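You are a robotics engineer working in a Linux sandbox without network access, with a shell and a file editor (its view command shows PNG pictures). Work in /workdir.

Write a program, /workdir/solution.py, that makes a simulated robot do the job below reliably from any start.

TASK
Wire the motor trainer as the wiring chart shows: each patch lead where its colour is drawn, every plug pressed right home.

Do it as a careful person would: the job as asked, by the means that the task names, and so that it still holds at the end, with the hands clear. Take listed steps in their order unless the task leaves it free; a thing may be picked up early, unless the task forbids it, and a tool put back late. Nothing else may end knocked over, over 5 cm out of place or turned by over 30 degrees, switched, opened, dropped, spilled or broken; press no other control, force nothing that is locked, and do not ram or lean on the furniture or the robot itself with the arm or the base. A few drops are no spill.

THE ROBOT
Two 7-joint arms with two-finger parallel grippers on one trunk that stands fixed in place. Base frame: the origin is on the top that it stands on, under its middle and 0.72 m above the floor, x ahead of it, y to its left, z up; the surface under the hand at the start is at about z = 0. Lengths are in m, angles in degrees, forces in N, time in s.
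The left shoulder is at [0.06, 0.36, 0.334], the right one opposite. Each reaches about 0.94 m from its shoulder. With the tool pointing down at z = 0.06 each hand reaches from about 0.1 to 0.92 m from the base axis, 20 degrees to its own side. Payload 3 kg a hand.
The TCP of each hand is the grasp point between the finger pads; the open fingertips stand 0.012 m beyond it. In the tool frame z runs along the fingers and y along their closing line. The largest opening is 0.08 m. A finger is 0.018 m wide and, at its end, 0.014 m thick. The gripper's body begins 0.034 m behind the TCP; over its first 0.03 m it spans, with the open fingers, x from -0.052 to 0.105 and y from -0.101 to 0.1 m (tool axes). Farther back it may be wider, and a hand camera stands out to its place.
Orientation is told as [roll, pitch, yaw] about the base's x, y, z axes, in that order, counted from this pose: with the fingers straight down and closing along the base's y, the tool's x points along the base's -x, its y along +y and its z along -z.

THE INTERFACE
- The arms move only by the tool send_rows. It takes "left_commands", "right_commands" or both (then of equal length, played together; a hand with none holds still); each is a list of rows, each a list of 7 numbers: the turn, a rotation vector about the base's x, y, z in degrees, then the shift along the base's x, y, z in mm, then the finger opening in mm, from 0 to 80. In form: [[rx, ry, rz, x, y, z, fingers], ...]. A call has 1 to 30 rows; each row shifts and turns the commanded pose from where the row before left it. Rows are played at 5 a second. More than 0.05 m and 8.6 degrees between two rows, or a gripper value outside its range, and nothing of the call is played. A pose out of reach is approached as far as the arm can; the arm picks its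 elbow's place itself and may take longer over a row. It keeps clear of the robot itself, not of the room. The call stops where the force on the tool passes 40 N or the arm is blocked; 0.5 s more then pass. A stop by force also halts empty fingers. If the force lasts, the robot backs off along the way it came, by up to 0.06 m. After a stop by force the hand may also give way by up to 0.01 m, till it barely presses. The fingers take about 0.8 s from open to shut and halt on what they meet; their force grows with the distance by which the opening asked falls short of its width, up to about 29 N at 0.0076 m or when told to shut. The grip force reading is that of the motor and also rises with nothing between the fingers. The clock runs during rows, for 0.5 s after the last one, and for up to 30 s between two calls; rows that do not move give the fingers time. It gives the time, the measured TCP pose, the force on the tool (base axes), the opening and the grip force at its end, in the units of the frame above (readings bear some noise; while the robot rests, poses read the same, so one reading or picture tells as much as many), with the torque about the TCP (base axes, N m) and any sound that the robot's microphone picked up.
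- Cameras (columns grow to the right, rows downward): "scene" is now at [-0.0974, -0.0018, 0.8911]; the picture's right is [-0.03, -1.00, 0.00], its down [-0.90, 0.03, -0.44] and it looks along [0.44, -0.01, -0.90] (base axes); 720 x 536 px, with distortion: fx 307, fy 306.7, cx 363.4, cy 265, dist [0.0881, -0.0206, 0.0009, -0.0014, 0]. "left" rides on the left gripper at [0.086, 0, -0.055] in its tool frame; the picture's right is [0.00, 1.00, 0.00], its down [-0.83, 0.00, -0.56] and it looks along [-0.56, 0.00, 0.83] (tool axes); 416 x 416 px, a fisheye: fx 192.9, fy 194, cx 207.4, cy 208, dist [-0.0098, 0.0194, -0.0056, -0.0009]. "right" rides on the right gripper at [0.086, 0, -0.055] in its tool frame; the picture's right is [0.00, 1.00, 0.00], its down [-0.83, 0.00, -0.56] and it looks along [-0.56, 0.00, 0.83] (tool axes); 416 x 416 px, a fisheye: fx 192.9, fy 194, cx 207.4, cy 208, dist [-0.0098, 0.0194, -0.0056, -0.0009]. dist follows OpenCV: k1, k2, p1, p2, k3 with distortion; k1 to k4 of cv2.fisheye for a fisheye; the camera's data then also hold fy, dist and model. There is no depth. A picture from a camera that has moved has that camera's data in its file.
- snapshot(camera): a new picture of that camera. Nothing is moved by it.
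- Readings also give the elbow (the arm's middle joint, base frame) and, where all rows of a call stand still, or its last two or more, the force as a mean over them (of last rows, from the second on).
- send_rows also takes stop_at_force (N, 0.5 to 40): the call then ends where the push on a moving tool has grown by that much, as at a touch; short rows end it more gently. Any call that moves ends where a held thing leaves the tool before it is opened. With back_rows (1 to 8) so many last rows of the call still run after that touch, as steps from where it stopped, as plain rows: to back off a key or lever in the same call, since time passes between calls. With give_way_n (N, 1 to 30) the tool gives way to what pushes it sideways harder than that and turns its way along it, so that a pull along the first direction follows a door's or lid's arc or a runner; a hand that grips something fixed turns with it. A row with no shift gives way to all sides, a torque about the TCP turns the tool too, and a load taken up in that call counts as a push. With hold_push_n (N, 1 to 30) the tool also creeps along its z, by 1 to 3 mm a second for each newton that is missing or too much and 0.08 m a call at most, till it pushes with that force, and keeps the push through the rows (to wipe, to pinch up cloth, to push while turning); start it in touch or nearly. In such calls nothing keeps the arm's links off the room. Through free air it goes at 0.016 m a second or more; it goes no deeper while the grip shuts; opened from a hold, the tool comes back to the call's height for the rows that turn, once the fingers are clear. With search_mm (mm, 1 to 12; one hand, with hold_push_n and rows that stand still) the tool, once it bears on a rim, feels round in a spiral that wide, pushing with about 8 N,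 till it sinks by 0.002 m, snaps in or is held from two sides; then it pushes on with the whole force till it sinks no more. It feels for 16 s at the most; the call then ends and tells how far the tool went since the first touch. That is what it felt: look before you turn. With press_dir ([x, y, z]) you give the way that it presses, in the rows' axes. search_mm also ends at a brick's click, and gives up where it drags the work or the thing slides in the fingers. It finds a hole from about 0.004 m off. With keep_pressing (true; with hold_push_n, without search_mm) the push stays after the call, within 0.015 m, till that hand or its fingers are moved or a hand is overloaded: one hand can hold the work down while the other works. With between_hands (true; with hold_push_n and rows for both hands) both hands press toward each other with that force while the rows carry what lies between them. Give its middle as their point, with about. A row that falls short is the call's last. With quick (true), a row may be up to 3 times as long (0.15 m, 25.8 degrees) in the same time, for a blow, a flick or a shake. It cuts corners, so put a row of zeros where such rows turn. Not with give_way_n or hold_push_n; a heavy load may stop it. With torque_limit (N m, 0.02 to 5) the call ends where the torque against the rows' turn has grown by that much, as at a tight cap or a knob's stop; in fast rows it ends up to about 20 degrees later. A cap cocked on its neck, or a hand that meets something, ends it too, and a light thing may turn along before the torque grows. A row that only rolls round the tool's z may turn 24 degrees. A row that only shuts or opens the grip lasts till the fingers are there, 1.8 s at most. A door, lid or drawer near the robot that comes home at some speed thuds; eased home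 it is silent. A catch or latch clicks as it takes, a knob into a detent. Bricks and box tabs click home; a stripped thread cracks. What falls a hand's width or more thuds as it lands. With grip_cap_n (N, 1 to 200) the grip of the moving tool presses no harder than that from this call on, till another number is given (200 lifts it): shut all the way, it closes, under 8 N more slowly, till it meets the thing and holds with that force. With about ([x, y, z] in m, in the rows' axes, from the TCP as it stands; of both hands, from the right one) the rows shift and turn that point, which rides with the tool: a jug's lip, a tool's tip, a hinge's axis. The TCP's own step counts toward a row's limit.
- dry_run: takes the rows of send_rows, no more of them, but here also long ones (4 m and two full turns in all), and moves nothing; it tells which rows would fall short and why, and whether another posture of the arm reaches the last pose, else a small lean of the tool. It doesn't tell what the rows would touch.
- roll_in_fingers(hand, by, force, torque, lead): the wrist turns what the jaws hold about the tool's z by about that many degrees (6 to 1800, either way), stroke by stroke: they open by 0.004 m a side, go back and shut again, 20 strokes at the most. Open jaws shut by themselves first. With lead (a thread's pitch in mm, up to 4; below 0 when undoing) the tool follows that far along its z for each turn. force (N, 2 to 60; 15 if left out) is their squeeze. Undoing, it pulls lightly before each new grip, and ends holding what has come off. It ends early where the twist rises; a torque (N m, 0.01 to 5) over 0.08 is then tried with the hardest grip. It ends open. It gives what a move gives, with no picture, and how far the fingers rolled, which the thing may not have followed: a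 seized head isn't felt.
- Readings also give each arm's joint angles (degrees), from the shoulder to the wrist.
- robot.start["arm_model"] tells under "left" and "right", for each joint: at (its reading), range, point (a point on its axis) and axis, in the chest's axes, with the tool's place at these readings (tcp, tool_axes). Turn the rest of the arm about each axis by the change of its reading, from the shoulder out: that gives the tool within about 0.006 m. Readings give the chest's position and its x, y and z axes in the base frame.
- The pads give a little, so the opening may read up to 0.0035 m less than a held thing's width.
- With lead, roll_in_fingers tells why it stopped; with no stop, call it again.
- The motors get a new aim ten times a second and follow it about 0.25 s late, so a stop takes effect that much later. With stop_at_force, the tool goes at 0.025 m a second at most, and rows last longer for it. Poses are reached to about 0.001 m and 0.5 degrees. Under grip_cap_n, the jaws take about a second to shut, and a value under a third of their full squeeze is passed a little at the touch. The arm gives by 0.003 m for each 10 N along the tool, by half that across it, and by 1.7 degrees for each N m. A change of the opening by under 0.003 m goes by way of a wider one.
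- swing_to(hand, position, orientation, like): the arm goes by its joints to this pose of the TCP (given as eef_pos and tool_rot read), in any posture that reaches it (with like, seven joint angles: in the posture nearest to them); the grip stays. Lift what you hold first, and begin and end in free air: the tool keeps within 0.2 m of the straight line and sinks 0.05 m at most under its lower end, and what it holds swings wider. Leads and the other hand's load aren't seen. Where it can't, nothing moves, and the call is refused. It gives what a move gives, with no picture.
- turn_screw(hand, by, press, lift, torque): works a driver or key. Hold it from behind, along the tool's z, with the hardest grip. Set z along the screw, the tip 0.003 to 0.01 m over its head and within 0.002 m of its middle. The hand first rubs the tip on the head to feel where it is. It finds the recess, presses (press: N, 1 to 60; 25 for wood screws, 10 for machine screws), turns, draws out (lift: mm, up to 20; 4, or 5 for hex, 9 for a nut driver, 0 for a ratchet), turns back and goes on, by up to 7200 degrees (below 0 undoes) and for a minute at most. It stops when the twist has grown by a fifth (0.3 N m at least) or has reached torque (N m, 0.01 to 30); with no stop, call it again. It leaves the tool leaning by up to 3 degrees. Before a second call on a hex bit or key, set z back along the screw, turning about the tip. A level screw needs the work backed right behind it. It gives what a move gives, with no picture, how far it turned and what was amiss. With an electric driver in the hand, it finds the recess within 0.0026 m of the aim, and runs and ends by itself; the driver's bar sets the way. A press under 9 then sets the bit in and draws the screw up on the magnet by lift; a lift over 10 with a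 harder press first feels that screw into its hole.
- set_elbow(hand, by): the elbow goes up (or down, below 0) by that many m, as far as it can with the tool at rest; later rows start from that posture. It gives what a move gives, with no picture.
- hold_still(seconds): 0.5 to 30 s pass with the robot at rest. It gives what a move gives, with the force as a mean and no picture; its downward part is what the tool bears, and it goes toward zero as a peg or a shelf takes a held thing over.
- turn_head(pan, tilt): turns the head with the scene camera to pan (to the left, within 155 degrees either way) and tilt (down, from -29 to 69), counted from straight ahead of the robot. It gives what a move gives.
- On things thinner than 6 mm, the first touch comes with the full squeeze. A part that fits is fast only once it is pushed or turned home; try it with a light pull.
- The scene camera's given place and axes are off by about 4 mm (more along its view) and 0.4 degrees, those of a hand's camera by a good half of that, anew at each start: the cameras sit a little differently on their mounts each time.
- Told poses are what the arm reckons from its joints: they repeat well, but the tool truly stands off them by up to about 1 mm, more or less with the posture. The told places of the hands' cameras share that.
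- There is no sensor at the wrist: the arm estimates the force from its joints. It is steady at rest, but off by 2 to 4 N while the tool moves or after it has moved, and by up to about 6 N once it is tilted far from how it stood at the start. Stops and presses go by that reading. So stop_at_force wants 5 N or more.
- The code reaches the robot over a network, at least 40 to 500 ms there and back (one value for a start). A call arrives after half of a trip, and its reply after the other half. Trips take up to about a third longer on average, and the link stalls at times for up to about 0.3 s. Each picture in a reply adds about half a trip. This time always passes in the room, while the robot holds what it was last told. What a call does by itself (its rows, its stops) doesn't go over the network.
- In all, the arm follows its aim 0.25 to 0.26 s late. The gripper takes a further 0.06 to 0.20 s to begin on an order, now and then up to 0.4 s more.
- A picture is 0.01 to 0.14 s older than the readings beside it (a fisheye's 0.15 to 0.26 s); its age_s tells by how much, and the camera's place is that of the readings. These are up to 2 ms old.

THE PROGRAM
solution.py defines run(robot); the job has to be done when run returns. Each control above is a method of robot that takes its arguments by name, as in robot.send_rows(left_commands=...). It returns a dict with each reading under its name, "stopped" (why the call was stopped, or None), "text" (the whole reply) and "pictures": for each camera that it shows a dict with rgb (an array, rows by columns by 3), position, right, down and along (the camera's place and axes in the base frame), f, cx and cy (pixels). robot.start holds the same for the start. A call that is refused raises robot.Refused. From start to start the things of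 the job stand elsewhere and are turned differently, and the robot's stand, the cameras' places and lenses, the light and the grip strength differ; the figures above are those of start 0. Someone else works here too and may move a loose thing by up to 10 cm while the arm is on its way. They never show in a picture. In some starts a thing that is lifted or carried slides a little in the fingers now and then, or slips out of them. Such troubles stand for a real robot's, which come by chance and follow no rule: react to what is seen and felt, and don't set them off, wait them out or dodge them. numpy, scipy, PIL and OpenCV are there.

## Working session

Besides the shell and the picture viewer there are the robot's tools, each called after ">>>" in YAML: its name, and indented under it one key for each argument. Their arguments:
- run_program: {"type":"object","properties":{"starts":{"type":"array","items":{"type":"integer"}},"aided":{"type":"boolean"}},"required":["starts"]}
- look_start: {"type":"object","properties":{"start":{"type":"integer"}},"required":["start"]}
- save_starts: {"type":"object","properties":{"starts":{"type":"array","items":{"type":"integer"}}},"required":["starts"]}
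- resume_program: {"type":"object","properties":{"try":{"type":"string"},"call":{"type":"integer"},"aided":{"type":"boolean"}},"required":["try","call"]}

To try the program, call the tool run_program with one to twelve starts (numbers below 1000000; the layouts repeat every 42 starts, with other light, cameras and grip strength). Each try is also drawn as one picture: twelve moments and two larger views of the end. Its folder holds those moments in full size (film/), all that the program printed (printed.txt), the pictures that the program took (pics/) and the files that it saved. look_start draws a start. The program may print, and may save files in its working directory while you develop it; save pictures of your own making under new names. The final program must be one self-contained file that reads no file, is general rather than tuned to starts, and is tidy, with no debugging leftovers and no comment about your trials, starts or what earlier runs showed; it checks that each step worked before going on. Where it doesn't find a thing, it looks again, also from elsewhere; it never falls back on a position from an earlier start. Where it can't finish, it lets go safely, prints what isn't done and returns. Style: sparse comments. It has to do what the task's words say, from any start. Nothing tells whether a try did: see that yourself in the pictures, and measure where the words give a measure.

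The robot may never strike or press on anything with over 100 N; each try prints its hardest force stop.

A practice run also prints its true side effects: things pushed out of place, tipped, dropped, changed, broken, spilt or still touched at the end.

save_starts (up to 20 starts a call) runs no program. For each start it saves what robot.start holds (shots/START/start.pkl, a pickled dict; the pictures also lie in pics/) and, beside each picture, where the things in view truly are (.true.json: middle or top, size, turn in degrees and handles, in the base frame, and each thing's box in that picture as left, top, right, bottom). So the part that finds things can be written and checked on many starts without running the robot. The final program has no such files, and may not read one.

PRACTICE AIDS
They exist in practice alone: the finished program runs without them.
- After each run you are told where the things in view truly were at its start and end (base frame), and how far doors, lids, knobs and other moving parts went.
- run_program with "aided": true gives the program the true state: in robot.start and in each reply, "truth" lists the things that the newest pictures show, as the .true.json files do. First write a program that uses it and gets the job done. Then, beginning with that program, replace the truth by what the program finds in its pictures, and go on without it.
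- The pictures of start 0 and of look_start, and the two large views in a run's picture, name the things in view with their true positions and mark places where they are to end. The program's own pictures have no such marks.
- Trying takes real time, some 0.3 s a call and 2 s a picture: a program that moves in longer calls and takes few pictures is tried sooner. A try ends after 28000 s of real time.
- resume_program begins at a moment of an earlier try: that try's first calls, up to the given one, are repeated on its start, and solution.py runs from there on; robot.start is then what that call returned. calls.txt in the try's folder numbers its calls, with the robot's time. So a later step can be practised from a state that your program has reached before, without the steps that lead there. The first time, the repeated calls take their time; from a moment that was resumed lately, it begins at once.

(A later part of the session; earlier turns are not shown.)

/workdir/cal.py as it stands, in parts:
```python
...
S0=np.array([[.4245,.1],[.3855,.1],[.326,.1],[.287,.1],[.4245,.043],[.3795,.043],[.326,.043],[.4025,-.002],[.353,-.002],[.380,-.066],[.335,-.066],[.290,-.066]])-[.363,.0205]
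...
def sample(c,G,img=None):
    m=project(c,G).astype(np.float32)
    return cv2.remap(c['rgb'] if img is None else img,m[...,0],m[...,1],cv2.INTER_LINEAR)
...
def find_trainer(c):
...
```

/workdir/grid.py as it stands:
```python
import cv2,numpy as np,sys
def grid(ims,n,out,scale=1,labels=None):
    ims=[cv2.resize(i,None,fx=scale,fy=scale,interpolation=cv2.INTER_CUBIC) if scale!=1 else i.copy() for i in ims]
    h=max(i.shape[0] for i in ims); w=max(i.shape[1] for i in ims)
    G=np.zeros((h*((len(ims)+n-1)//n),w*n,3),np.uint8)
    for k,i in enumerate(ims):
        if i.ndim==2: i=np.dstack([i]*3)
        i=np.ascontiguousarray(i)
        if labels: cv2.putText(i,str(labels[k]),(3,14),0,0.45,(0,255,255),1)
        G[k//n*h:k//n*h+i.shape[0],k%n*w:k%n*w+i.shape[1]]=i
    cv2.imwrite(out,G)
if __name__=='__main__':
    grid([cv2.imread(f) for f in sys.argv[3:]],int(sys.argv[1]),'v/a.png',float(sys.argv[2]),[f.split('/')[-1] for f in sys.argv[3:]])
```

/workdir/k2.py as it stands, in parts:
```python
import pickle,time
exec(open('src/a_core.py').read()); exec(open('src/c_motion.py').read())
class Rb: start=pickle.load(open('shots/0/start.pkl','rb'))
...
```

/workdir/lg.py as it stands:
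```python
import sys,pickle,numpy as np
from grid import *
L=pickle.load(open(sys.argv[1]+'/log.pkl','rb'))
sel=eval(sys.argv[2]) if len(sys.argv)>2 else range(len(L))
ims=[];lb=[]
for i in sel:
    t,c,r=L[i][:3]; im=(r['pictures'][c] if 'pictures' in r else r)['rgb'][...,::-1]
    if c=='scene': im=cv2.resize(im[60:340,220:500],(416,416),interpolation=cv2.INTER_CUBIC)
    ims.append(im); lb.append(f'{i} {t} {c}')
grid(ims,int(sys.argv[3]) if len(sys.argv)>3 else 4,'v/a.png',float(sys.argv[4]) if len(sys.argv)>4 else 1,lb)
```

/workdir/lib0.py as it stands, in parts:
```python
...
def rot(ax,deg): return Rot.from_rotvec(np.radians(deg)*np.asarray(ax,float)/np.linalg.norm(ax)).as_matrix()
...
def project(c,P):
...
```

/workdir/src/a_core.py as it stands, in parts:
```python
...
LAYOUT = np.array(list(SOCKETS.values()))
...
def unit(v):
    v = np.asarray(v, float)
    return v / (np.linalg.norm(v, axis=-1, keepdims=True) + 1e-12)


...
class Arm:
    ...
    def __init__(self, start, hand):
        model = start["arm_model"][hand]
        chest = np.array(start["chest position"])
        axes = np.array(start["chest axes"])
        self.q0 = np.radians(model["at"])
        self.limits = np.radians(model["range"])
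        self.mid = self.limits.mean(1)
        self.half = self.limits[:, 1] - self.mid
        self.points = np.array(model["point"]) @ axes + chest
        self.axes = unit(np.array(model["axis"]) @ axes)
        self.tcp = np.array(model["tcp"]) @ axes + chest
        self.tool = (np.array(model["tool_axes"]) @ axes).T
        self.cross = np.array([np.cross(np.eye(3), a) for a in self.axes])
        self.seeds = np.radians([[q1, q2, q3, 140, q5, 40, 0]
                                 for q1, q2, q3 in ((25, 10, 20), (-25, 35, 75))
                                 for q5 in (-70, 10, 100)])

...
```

View /workdir/v/a.png

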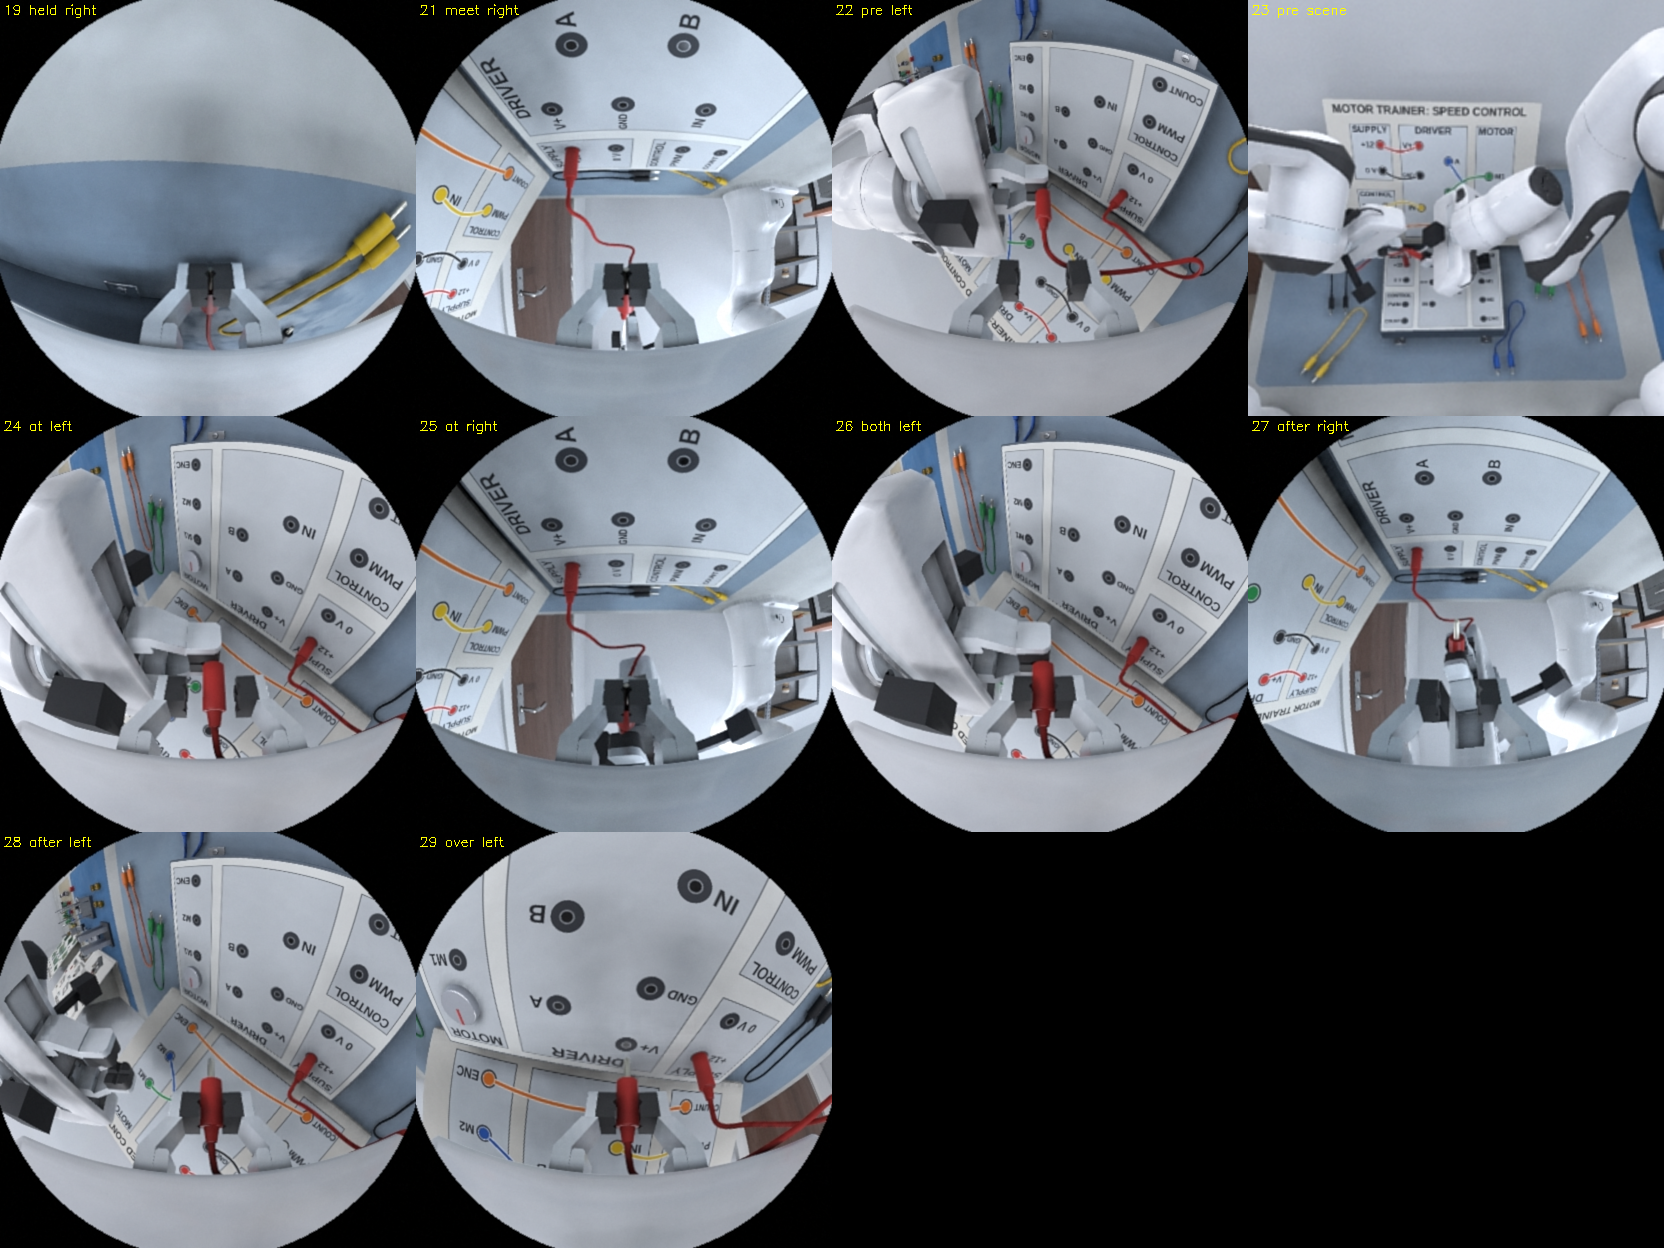

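```bash
cd /workdir
python3 - <<'E'
import pickle,numpy as np
from grid import grid
ims=[]
for s in range(0,40,2):
    st=pickle.load(open(f'shots/{s}/start.pkl','rb')); ims.append(st['pictures']['scene']['rgb'][90:370,160:560,::-1])
grid(ims,4,'v/a.png',1,list(range(0,40,2)))
E
python3 lg.py runs/011_start3 "range(14)" 5 0.8 && cp v/a.png v/b.png; python3 - <<'E'
import pickle,numpy as np,os
os.chdir('/workdir')
from grid import grid
ims=[]
for s in range(0,40,2):
    st=pickle.load(open(f'shots/{s}/start.pkl','rb')); ims.append(st['pictures']['scene']['rgb'][90:370,160:560,::-1])
grid(ims,4,'v/a.png',1,list(range(0,40,2)))
E
```

```text
(no output)
```

View /workdir/v/a.png

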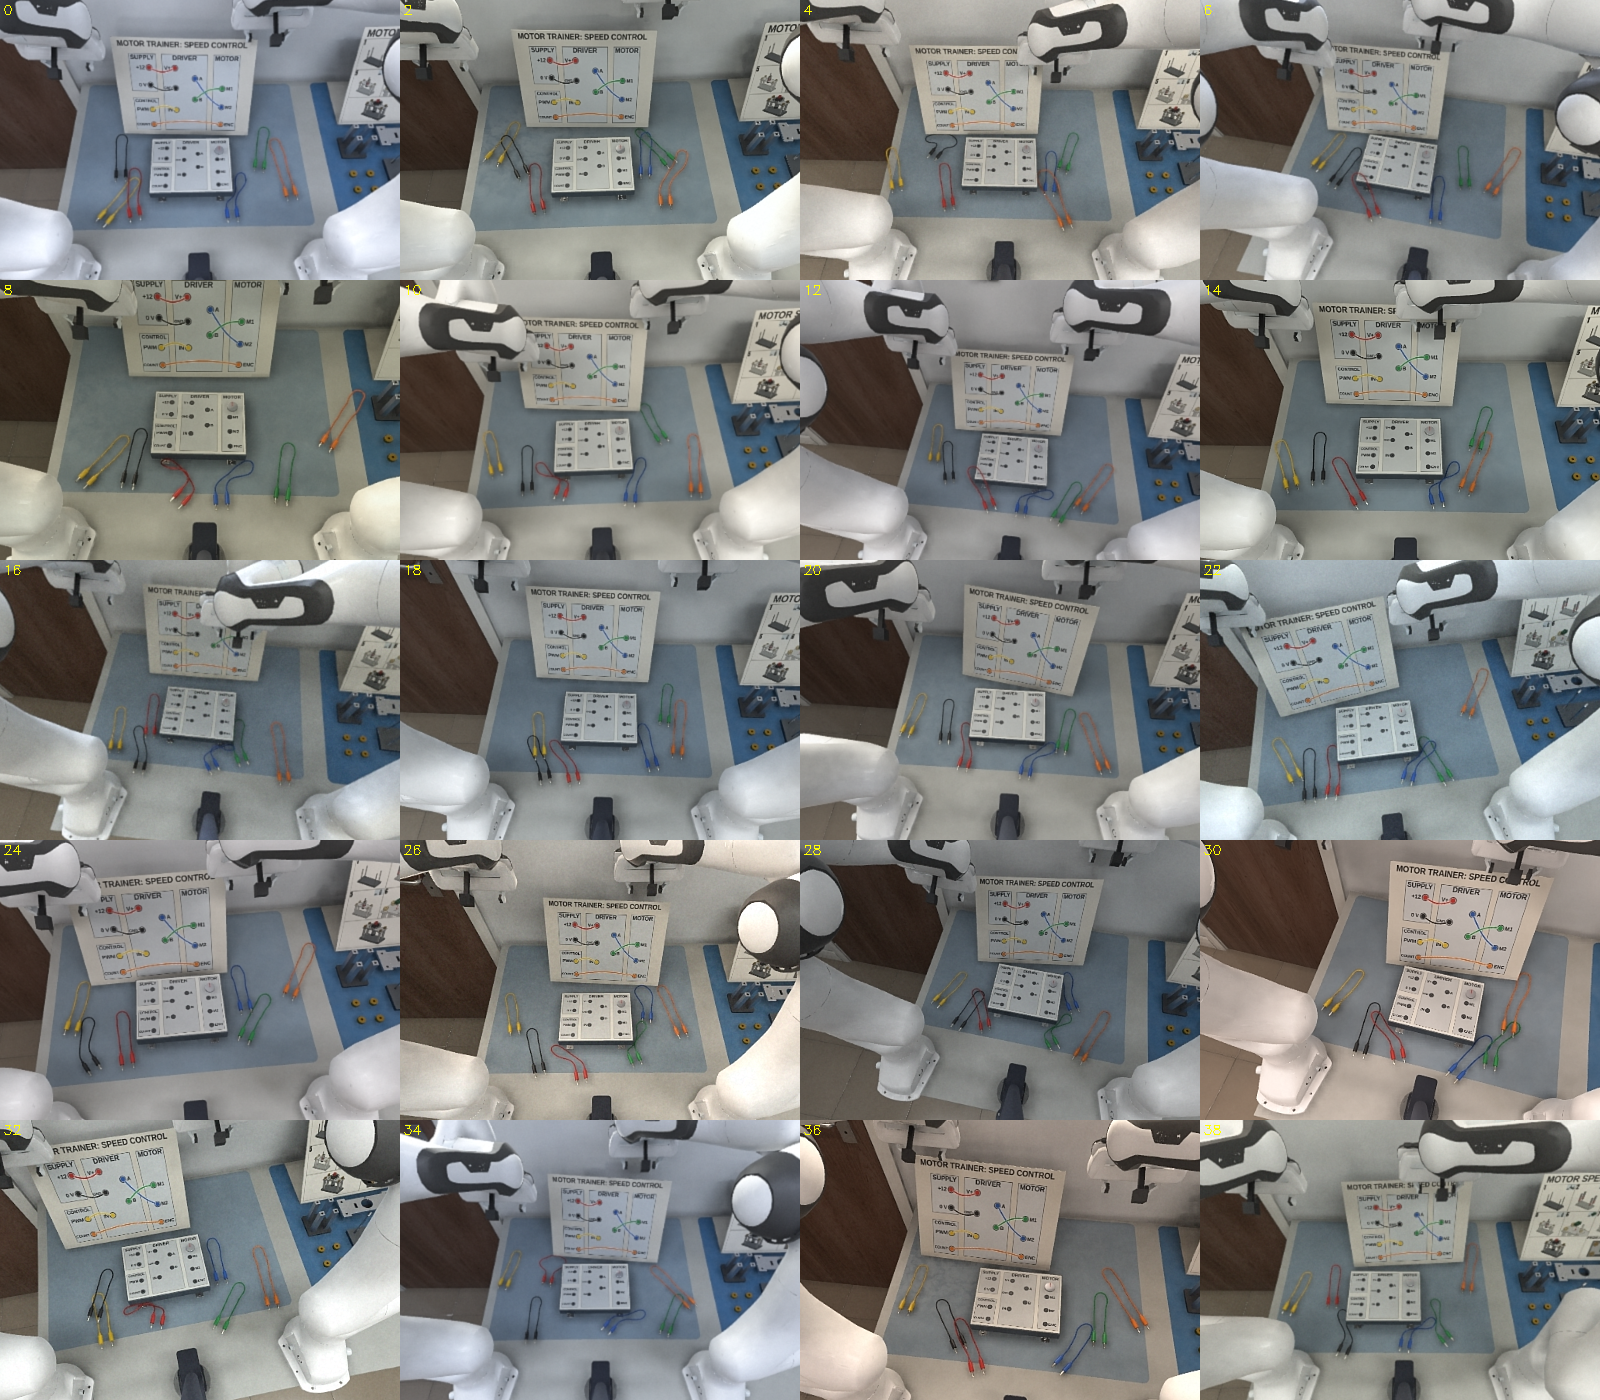

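View /workdir/v/b.png

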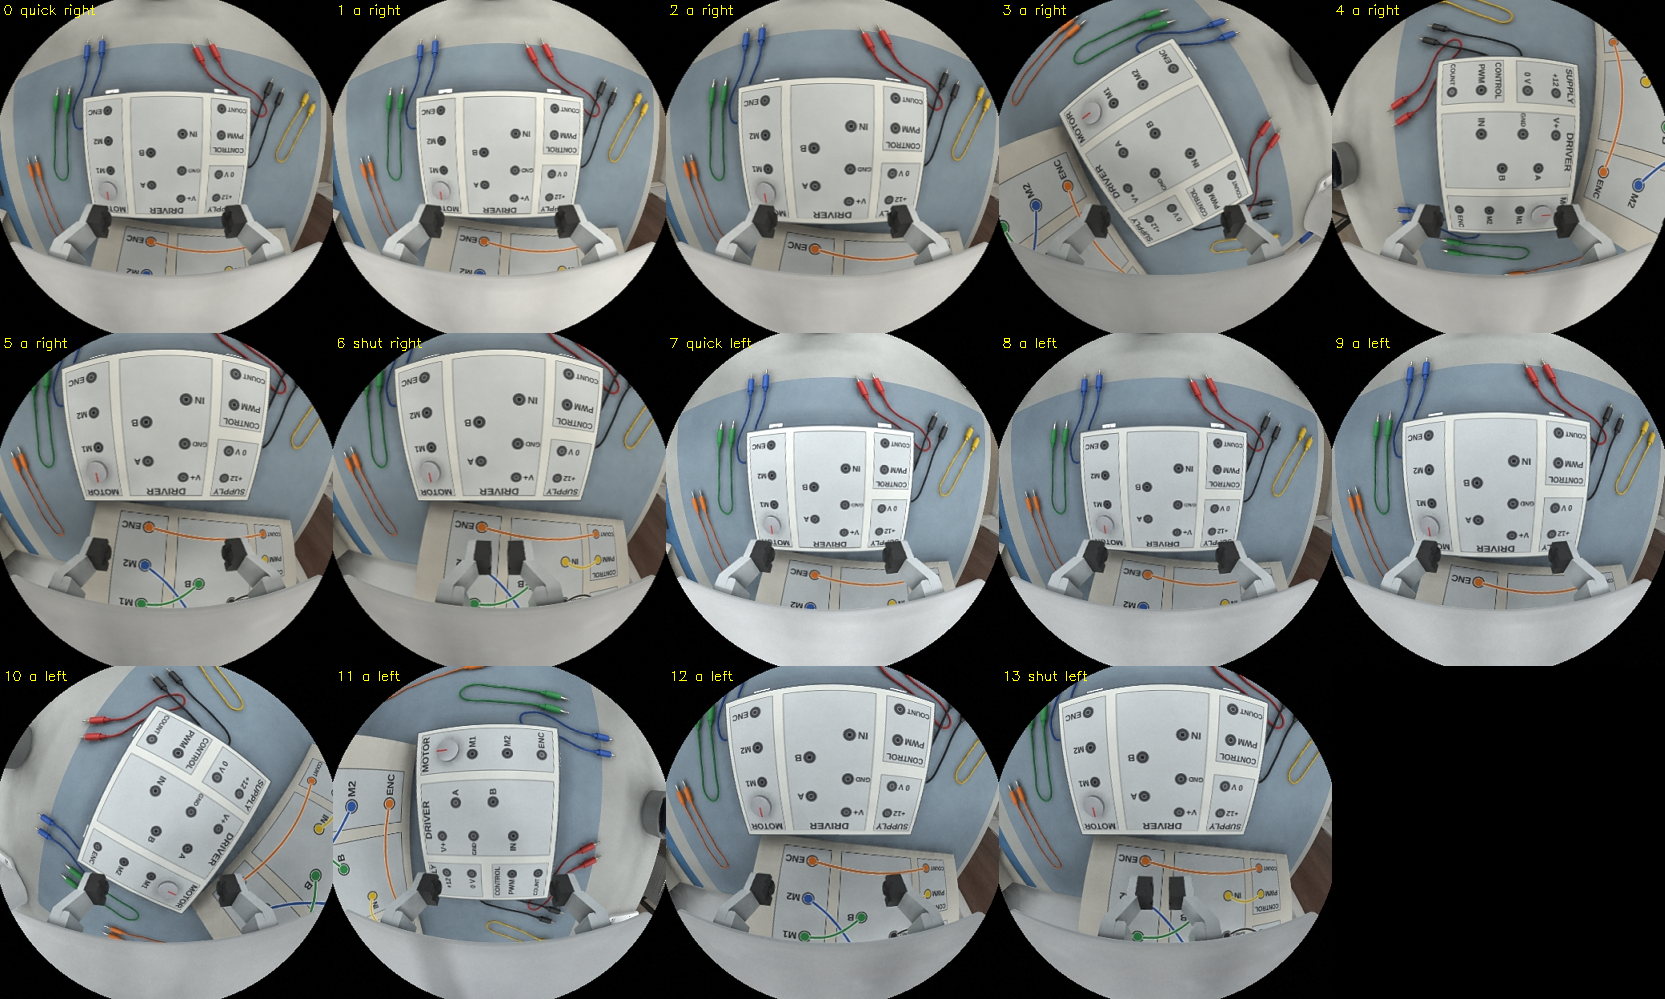

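```bash
cd /workdir && python3 - <<'E'
import json,glob
for s in range(40):
    seen=None
    for f in glob.glob(f'shots/{s}/pics/*.true.json'):
        for t in json.load(open(f))['things']:
            if 'plug' not in t['name'] and 'lead' not in t['name']: seen=t
    if seen: print(s,{k:v for k,v in seen.items() if k!='box'})
E
python3 - <<'E'
import sys; sys.path.insert(0,'/workdir')
from lib0 import *
from cal import sample
from grid import grid
L=pickle.load(open('/workdir/runs/012_start0/log.pkl','rb'))
for i in (0,12,15,27):
    print([ {k:v for k,v in t.items() if k!='box'} for t in L[i][2]['truth'] if 'plug' not in t['name'] and 'lead' not in t['name']])
E
```

```text
[]
[]
[]
[]
```

```bash
cd /workdir && cat > ch.py <<'E'
from lib0 import *
from cal import sample
from grid import grid
from scipy.optimize import minimize
L=pickle.load(open('runs/012_start0/log.pkl','rb'))
V=[L[i][2]['pictures'][L[i][1]] for i in (0,5,11,12,15,27,28,29)]
def G(p,res=0.001):
    a,b=np.meshgrid(np.arange(0.38,-0.02,-res),np.arange(0.25,-0.25,-res),indexing='ij')
    R=rot(Z,p[1]); up=R@np.array([np.sin(np.radians(p[2])),0,np.cos(np.radians(p[2]))])
    return np.array([p[0]/1000,0.033,0])+a[...,None]*up+b[...,None]*R[:,1]
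def cost(p):
    g=G(p,0.002); I=[]
    for c in V[1:]:
        u=project(c,g); im=sample(c,g).astype(np.float32); s=cv2.GaussianBlur((im.max(2)-im.min(2))/(im.max(2)+20),(0,0),1.5)
        ok=(u[...,1]<255)&(np.hypot(u[...,0]-208,u[...,1]-208)<200)
        I.append(np.where(ok,np.clip(s-0.2,0,1),0))
    I=np.array(I); return -((I.sum(0)**2-(I**2).sum(0))[30:-10,30:-30].sum())
best=min((minimize(cost,[x,0,36],method='Nelder-Mead',options=dict(initial_simplex=np.array([x,0,36])+np.vstack([np.zeros(3),np.diag([6,3,3])]),maxfev=120)) for x in (490,505)),key=lambda o:o.fun)
print(best.x,best.fun)
g=G(best.x); grid([sample(c,g)[...,::-1] for c in V[:6]],3,'v/a.png',1)
E
python3 ch.py
```

```text
[463.25885073  11.94310244  94.45051126] -178.87416076660156
```

View /workdir/v/a.png

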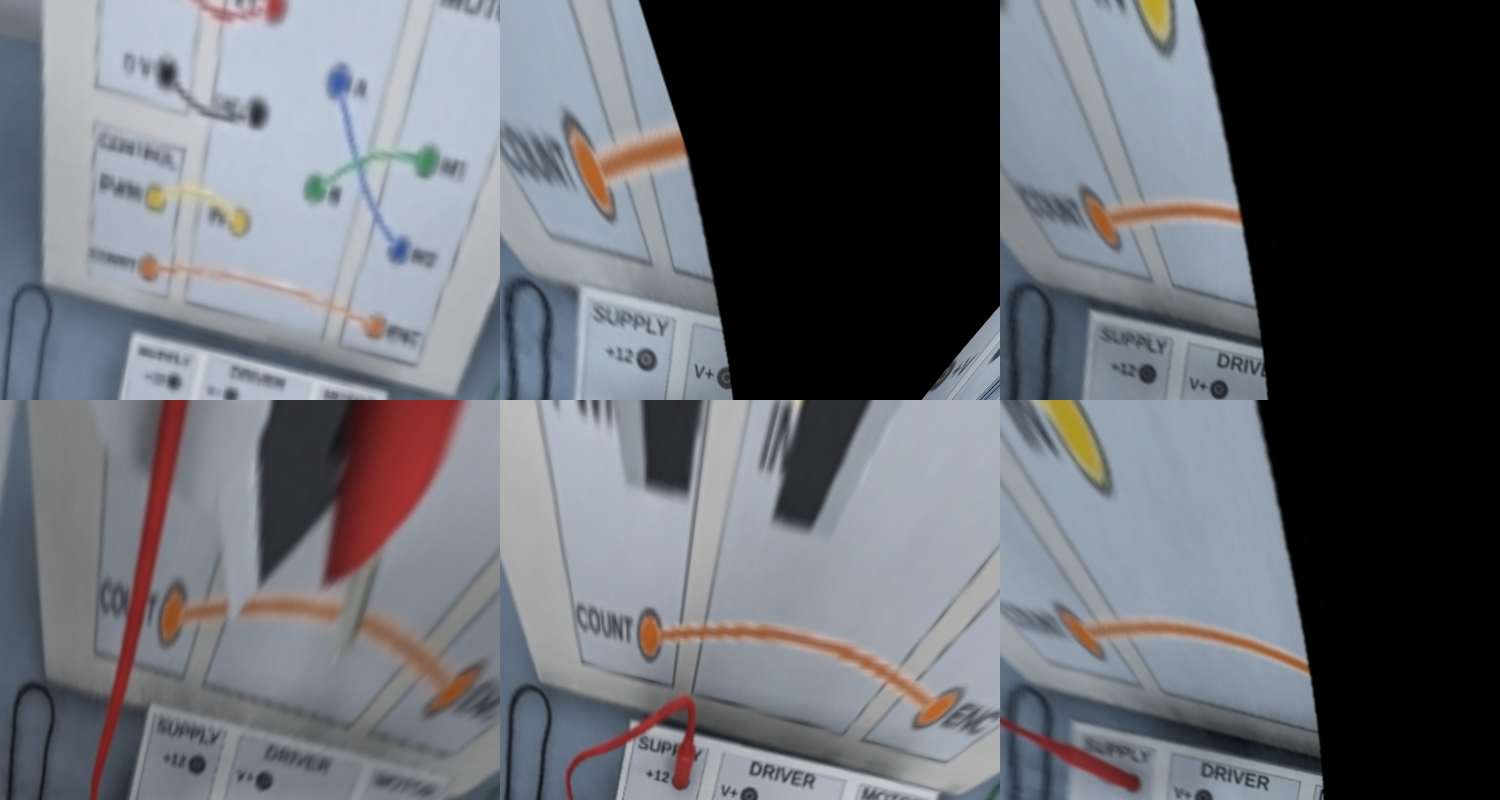

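```bash
cd /workdir && cat > ch.py <<'E'
from lib0 import *
from cal import sample,S0
from grid import grid
from scipy.optimize import least_squares
L=pickle.load(open('runs/012_start0/log.pkl','rb'))
V=[L[i][2]['pictures'][L[i][1]] for i in (0,5,11,12,15,27,28,29,13)]
def G(p,res=0.001):
    a,b=np.meshgrid(np.arange(0.38,-0.02,-res),np.arange(0.25,-0.25,-res),indexing='ij')
    R=rot(Z,p[1]); up=R@np.array([np.sin(np.radians(p[2])),0,np.cos(np.radians(p[2]))])
    return np.array([p[0]/1000,0.033,0])+a[...,None]*up+b[...,None]*R[:,1]
g=G([498,0,36]); grid([sample(c,g)[...,::-1] for c in V],3,'v/a.png',1)
E
python3 ch.py
```

```text
(no output)
```

View /workdir/v/a.png

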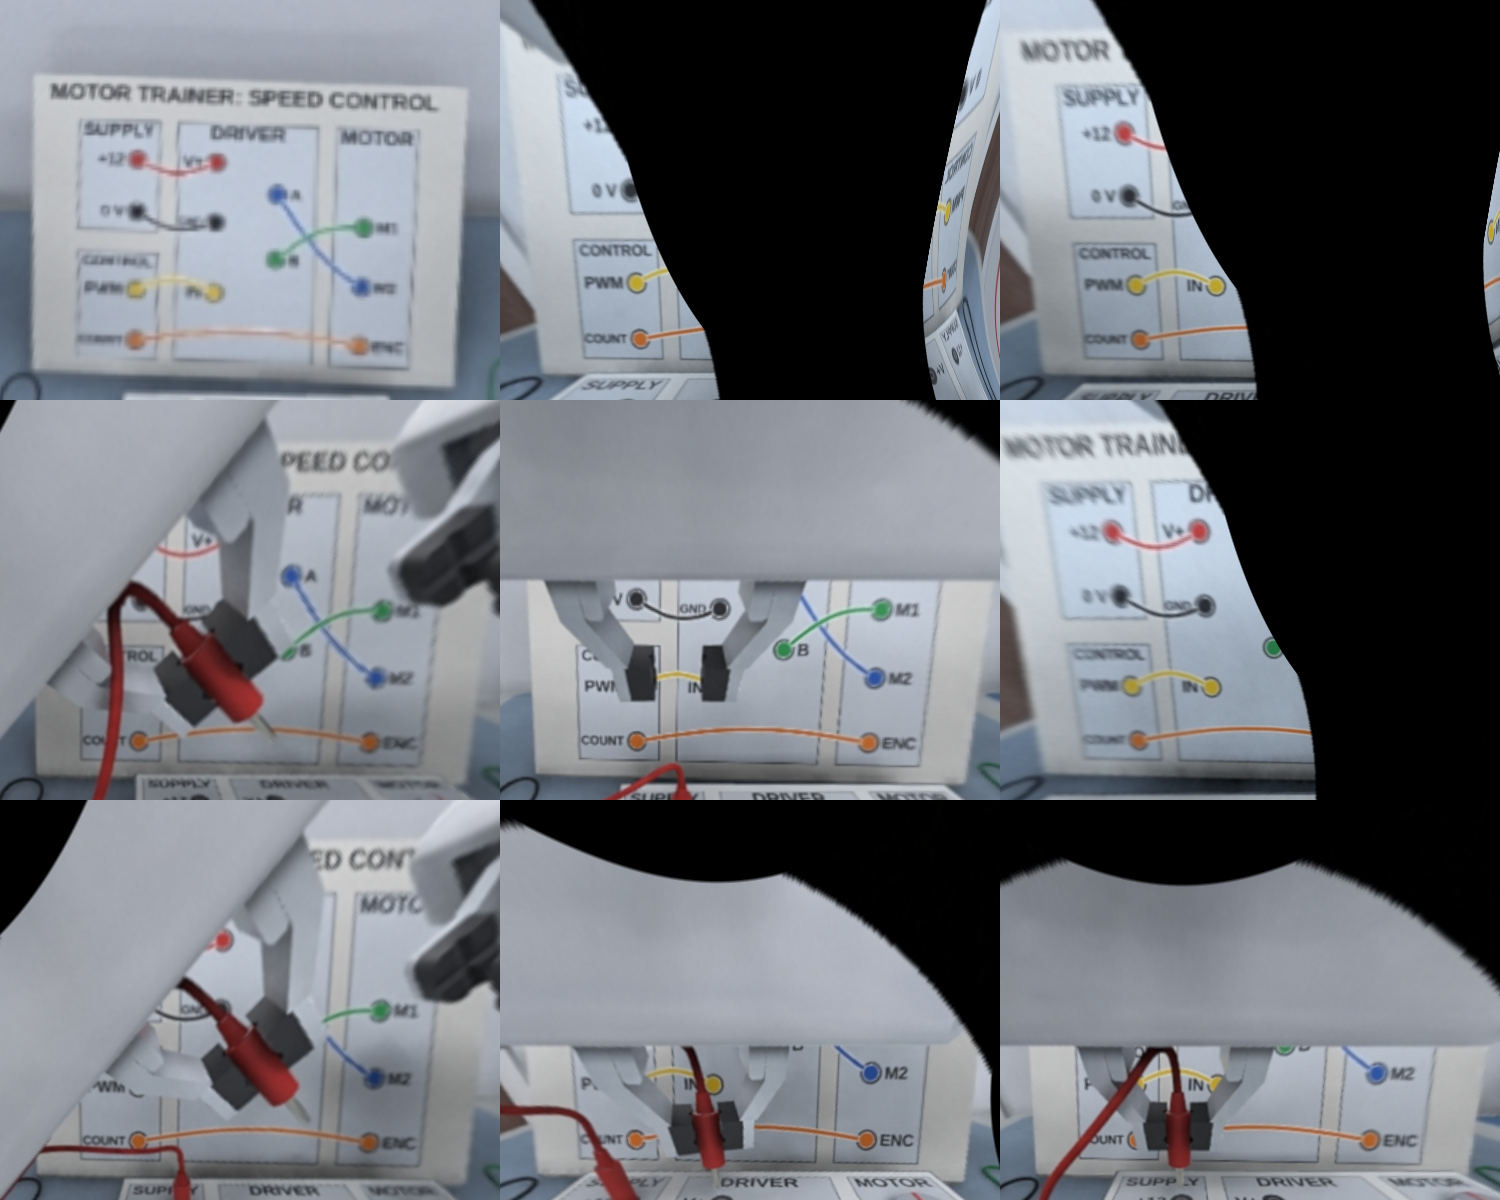

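```bash
cd /workdir && cat >> ch.py <<'E'
N=["+12","0 V","PWM","COUNT","V+","GND","IN","A","B","M1","M2","ENC"]
exec(open('src/a_core.py').read())
obs={0:{"+12":(137,159),"0 V":(136,211),"PWM":(135,289),"COUNT":(135,340),"V+":(217,162),"GND":(216,222),"IN":(214,292),"A":(277,194),"B":(275,260),"M1":(364,228),"M2":(362,287),"ENC":(359,346)},
1:{"PWM":(136,283),"COUNT":(140,339)},2:{"+12":(124,133),"0 V":(128,195),"PWM":(136,285),"IN":(216,286),"COUNT":(140,340)},
3:{"A":(291,176),"M1":(382,210),"M2":(376,278),"ENC":(370,343),"COUNT":(139,341)},
4:{"0 V":(136,199),"GND":(220,209),"B":(284,250),"M1":(382,210),"M2":(375,278),"ENC":(369,343),"COUNT":(137,341)},
5:{"+12":(112,132),"V+":(198,131),"0 V":(121,196),"GND":(205,206),"PWM":(132,286),"IN":(211,287),"COUNT":(138,340)},
6:{"M1":(380,210),"M2":(375,279),"ENC":(369,343),"COUNT":(138,341)},7:{"M2":(371,273),"ENC":(367,340),"COUNT":(136,340),"IN":(213,284)}}
def dots(p,L=LAYOUT):
    R=rot(Z,p[2]); up=R@np.array([np.sin(np.radians(p[3])),0,np.cos(np.radians(p[3]))])
    return np.array([p[0],p[1],0])+(p[4]+p[5]*L[:,:1])*up+p[5]*L[:,1:]*R[:,1],up,R
def res(p):
    D=dots(p)[0]; r=[]
    for v,o in obs.items():
        for n,(c,w) in o.items(): r.append((project(V[v],D[N.index(n)])-project(V[v],g[w,c]))*(0.2 if v==0 else 1))
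    return np.concatenate(r)
o=least_squares(res,[0.5,0.03,0,36,0.14,1.35]); print(o.x,np.sqrt(np.mean(o.fun**2)))
D,up,R=dots(o.x); n=np.cross(up,R[:,1]); c=V[0]
for px in ((35,74),(468,88),(33,371),(454,386),(135,340),(364,228),(137,159)):
    r=unit(g[px[1],px[0]]-c['position']); P=c['position']+r*((D[0]-c['position'])@n/(r@n)); d=P-[o.x[0],o.x[1],0]; print(px,P.round(3),round(d@up,3),round(d@R[:,1],3))
print(D[3],D[9],D[0])
E
python3 ch.py
```

```text
[ 0.50079521  0.03857696 -2.81433598 29.42700529  0.13932599  1.37668135] 0.7051879161289281
(35, 74) [0.659 0.242 0.263] 0.302 0.211
(468, 88) [ 0.639 -0.178  0.263] 0.302 -0.209
(33, 371) [ 0.51   0.253 -0.002] -0.003 0.214
(454, 386) [ 0.491 -0.17   0.001] 0.001 -0.209
(135, 340) [0.523 0.148 0.03 ] 0.035 0.111
(364, 228) [ 0.573 -0.079  0.139] 0.159 -0.114
(137, 159) [0.614 0.143 0.192] 0.22 0.11
[0.52375684 0.14606169 0.03130069] [ 0.57485729 -0.08318791  0.14173459] [0.61579617 0.14208846 0.19461336]
```

```bash
cd /workdir && cat > col.py <<'E'
from lib0 import *
from cal import sample,find_trainer
import json
np.set_printoptions(precision=2,suppress=True,linewidth=170)
def hs(c):
    a=c[...,0]-(c[...,1]+c[...,2])/2; b=(c[...,1]-c[...,2])*0.866
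    return np.degrees(np.arctan2(b,a)),np.hypot(a,b)/c.max(-1),c.max(-1)
for s in (0,3,6,13,17,30):
    st=pickle.load(open(f'shots/{s}/start.pkl','rb')); t,_=find_trainer(st['pictures']['scene'])
    T=json.load(open(f'shots/{s}/pics/000_scene.true.json'))['things']
    L=pickle.load(open(f'runs/011_start{s}/log.pkl','rb'))
    for i in (1,3,8,11,-1):
        c=L[i][2]['pictures'][L[i][1]] if i>=0 else st['pictures']['scene']
        g=np.stack(np.meshgrid(np.linspace(-.07,.05,20)+t[0],np.linspace(-.1,.1,20)+t[1],[.036]),-1)[:,:,0]
        w=np.median(sample(c,g).reshape(-1,3),0); im=c['rgb']/w
        out=[]
        for k in ('red','orange','yellow','green','blue','black'):
            v=[]
            for x in T:
                if x['name']==k+' banana plug':
                    u=project(c,np.array(x['centre'])+0.004*rot(Z,x['yaw']+90)@X).round().astype(int)
                    if i<0 or (u[1]<255 and np.hypot(*(u-208))<195):
                        p=im[u[1]-3:u[1]+4,u[0]-3:u[0]+4].reshape(-1,3); h=hs(p); o=np.argsort(h[2] if k=='black' else -h[1])[:12 if i>=0 else 5]
                        v.append(p[o].mean(0))
            out.append('%4.0f %.2f %.2f'%hs(np.mean(v,0)) if v else ' '*14)
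        g=np.stack(np.meshgrid(np.linspace(0.25,0.4,10),np.r_[np.linspace(-.3,-.15,10),np.linspace(.28,.35,5)],[0]),-1)[:,:,0]
        m=sample(c,g).reshape(-1,3); m=np.median(m[m.max(1)>20],0)/w
        print(s,i,w.astype(int),(w/w.mean()),' | '.join(out),'| mat %4.0f %.2f %.2f'%hs(m))
E
python3 col.py
```

```text
0 1 [187 201 217] [0.93 1.   1.08]    1 0.67 0.73 |                |   45 0.66 0.90 |  137 0.54 0.58 | -138 0.58 0.62 |  -93 0.07 0.17 | mat -152 0.14 0.76
0 3 [171 184 198] [0.93 1.   1.07]    0 0.67 0.73 |                |                |  137 0.56 0.55 | -138 0.59 0.66 |                | mat -151 0.14 0.76
0 8 [178 185 194] [0.96 1.   1.04]    0 0.68 0.70 |                |   45 0.67 0.89 |  136 0.55 0.59 | -137 0.56 0.78 | -100 0.08 0.16 | mat -151 0.14 0.75
0 11 [157 162 169] [0.97 1.   1.04]                |                |                |  137 0.56 0.62 | -138 0.59 0.76 |                | mat -152 0.16 0.86
0 -1 [168 176 188] [0.95 0.99 1.06]    0 0.66 0.85 |                |   46 0.60 1.05 |  138 0.45 0.67 | -139 0.57 0.82 | -142 0.16 0.21 | mat -148 0.14 0.77
3 1 [201 204 198] [1.   1.01 0.99]    1 0.68 0.80 |                |   46 0.68 0.94 |  136 0.52 0.50 | -137 0.57 0.72 | -135 0.03 0.23 | mat -154 0.12 0.75
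3 3 [177 179 174] [1.   1.01 0.98]    1 0.70 0.74 |                |                |  137 0.54 0.53 | -138 0.58 0.77 |                | mat -155 0.11 0.78
3 8 [185 192 194] [0.97 1.01 1.02]    1 0.63 0.95 |                |   46 0.67 0.97 |  137 0.52 0.51 | -138 0.59 0.71 | -154 0.04 0.30 | mat -155 0.13 0.75
3 11 [182 188 188] [0.98 1.01 1.01]    1 0.65 0.75 |                |                |  138 0.54 0.55 | -138 0.59 0.79 |                | mat -162 0.13 0.79
3 -1 [185 187 185] [1.   1.01 1.  ]    1 0.63 0.91 |                |   46 0.63 0.97 |  135 0.50 0.66 | -138 0.55 0.77 | -144 0.08 0.21 | mat -157 0.12 0.73
6 1 [162 164 165] [0.99 1.   1.01]    2 0.67 0.85 |                |   46 0.63 0.94 |  136 0.55 0.53 | -137 0.57 0.68 | -129 0.03 0.28 | mat -155 0.13 0.72
6 3 [136 137 137] [0.99 1.   1.  ]    1 0.68 0.82 |                |                |  135 0.54 0.67 | -136 0.58 0.82 |                | mat -149 0.14 0.80
6 8 [186 191 190] [0.98 1.01 1.01]    1 0.69 0.71 |                |   46 0.64 0.94 |  135 0.53 0.56 | -137 0.57 0.74 | -145 0.06 0.19 | mat -150 0.12 0.74
6 11 [170 175 173] [0.98 1.01 1.  ]                |                |                |  136 0.54 0.62 | -137 0.57 0.82 |                | mat -143 0.13 0.83
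6 -1 [159 162 162] [0.99 1.01 1.01]    0 0.62 0.85 |                |   46 0.59 1.05 |  138 0.48 0.56 | -138 0.57 0.81 | -151 0.09 0.23 | mat -155 0.13 0.72
13 1 [162 165 163] [0.99 1.01 1.  ]    2 0.71 0.84 |                |   47 0.70 1.18 |  133 0.52 0.59 | -138 0.58 0.70 |   26 0.01 0.36 | mat -155 0.13 0.71
13 3 [160 163 159] [0.99 1.01 0.99]                |                |                |  134 0.53 0.72 | -137 0.56 0.83 |  -90 0.01 0.32 | mat -150 0.14 0.80
13 8 [158 177 181] [0.92 1.03 1.05]    1 0.72 0.65 |                |   46 0.73 0.80 |  135 0.52 0.65 | -139 0.59 0.77 | -172 0.10 0.16 | mat -154 0.14 0.79
13 11 [144 161 166] [0.92 1.03 1.06]                |                |                |  135 0.53 0.63 | -139 0.63 0.65 | -161 0.09 0.20 | mat -155 0.14 0.81
13 -1 [171 177 176] [0.98 1.01 1.01]    2 0.64 0.81 |                |   47 0.68 1.17 |  136 0.46 0.62 | -138 0.57 0.76 |   43 0.04 0.23 | mat -150 0.14 0.78
17 1 [170 181 183] [0.96 1.02 1.03]    1 0.66 0.76 |                |                |  135 0.52 0.64 | -138 0.57 0.75 | -152 0.11 0.20 | mat -154 0.12 0.74
17 3 [149 159 160] [0.95 1.02 1.03]    1 0.66 0.78 |                |                |  136 0.52 0.67 | -137 0.57 0.82 |                | mat -152 0.14 0.81
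17 8 [211 224 230] [0.95 1.01 1.04]    1 0.68 0.72 |                |                |  137 0.54 0.62 | -138 0.57 0.81 | -147 0.11 0.18 | mat -153 0.14 0.75
17 11 [188 200 207] [0.95 1.01 1.04]                |                |                |  135 0.54 0.71 | -138 0.60 0.62 |                | mat -159 0.12 0.83
17 -1 [171 177 178] [0.98 1.01 1.02]    2 0.63 0.91 |                |   45 0.53 0.99 |  135 0.49 0.68 | -139 0.56 0.78 | -148 0.09 0.23 | mat -153 0.13 0.74
30 1 [180 176 170] [1.03 1.   0.97]    2 0.69 0.72 |                |   47 0.68 0.81 |  135 0.51 0.57 | -137 0.57 0.67 | -127 0.03 0.18 | mat -146 0.09 0.70
30 3 [161 157 151] [1.03 1.   0.97]    2 0.71 0.63 |                |                |  135 0.53 0.57 | -137 0.58 0.64 | -114 0.03 0.14 | mat -149 0.10 0.74
30 8 [185 182 177] [1.02 1.   0.98]    1 0.68 0.75 |                |   46 0.67 0.82 |  134 0.50 0.60 | -136 0.54 0.74 |  -11 0.01 0.18 | mat -153 0.10 0.69
30 11 [180 177 172] [1.02 1.   0.98]    1 0.70 0.64 |                |                |  134 0.50 0.68 | -137 0.55 0.76 |                | mat -149 0.11 0.74
30 -1 [195 184 176] [1.05 0.99 0.95]    1 0.65 0.82 |                |   46 0.63 0.95 |  138 0.49 0.58 | -138 0.57 0.77 |  -93 0.03 0.18 | mat -156 0.10 0.70
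```

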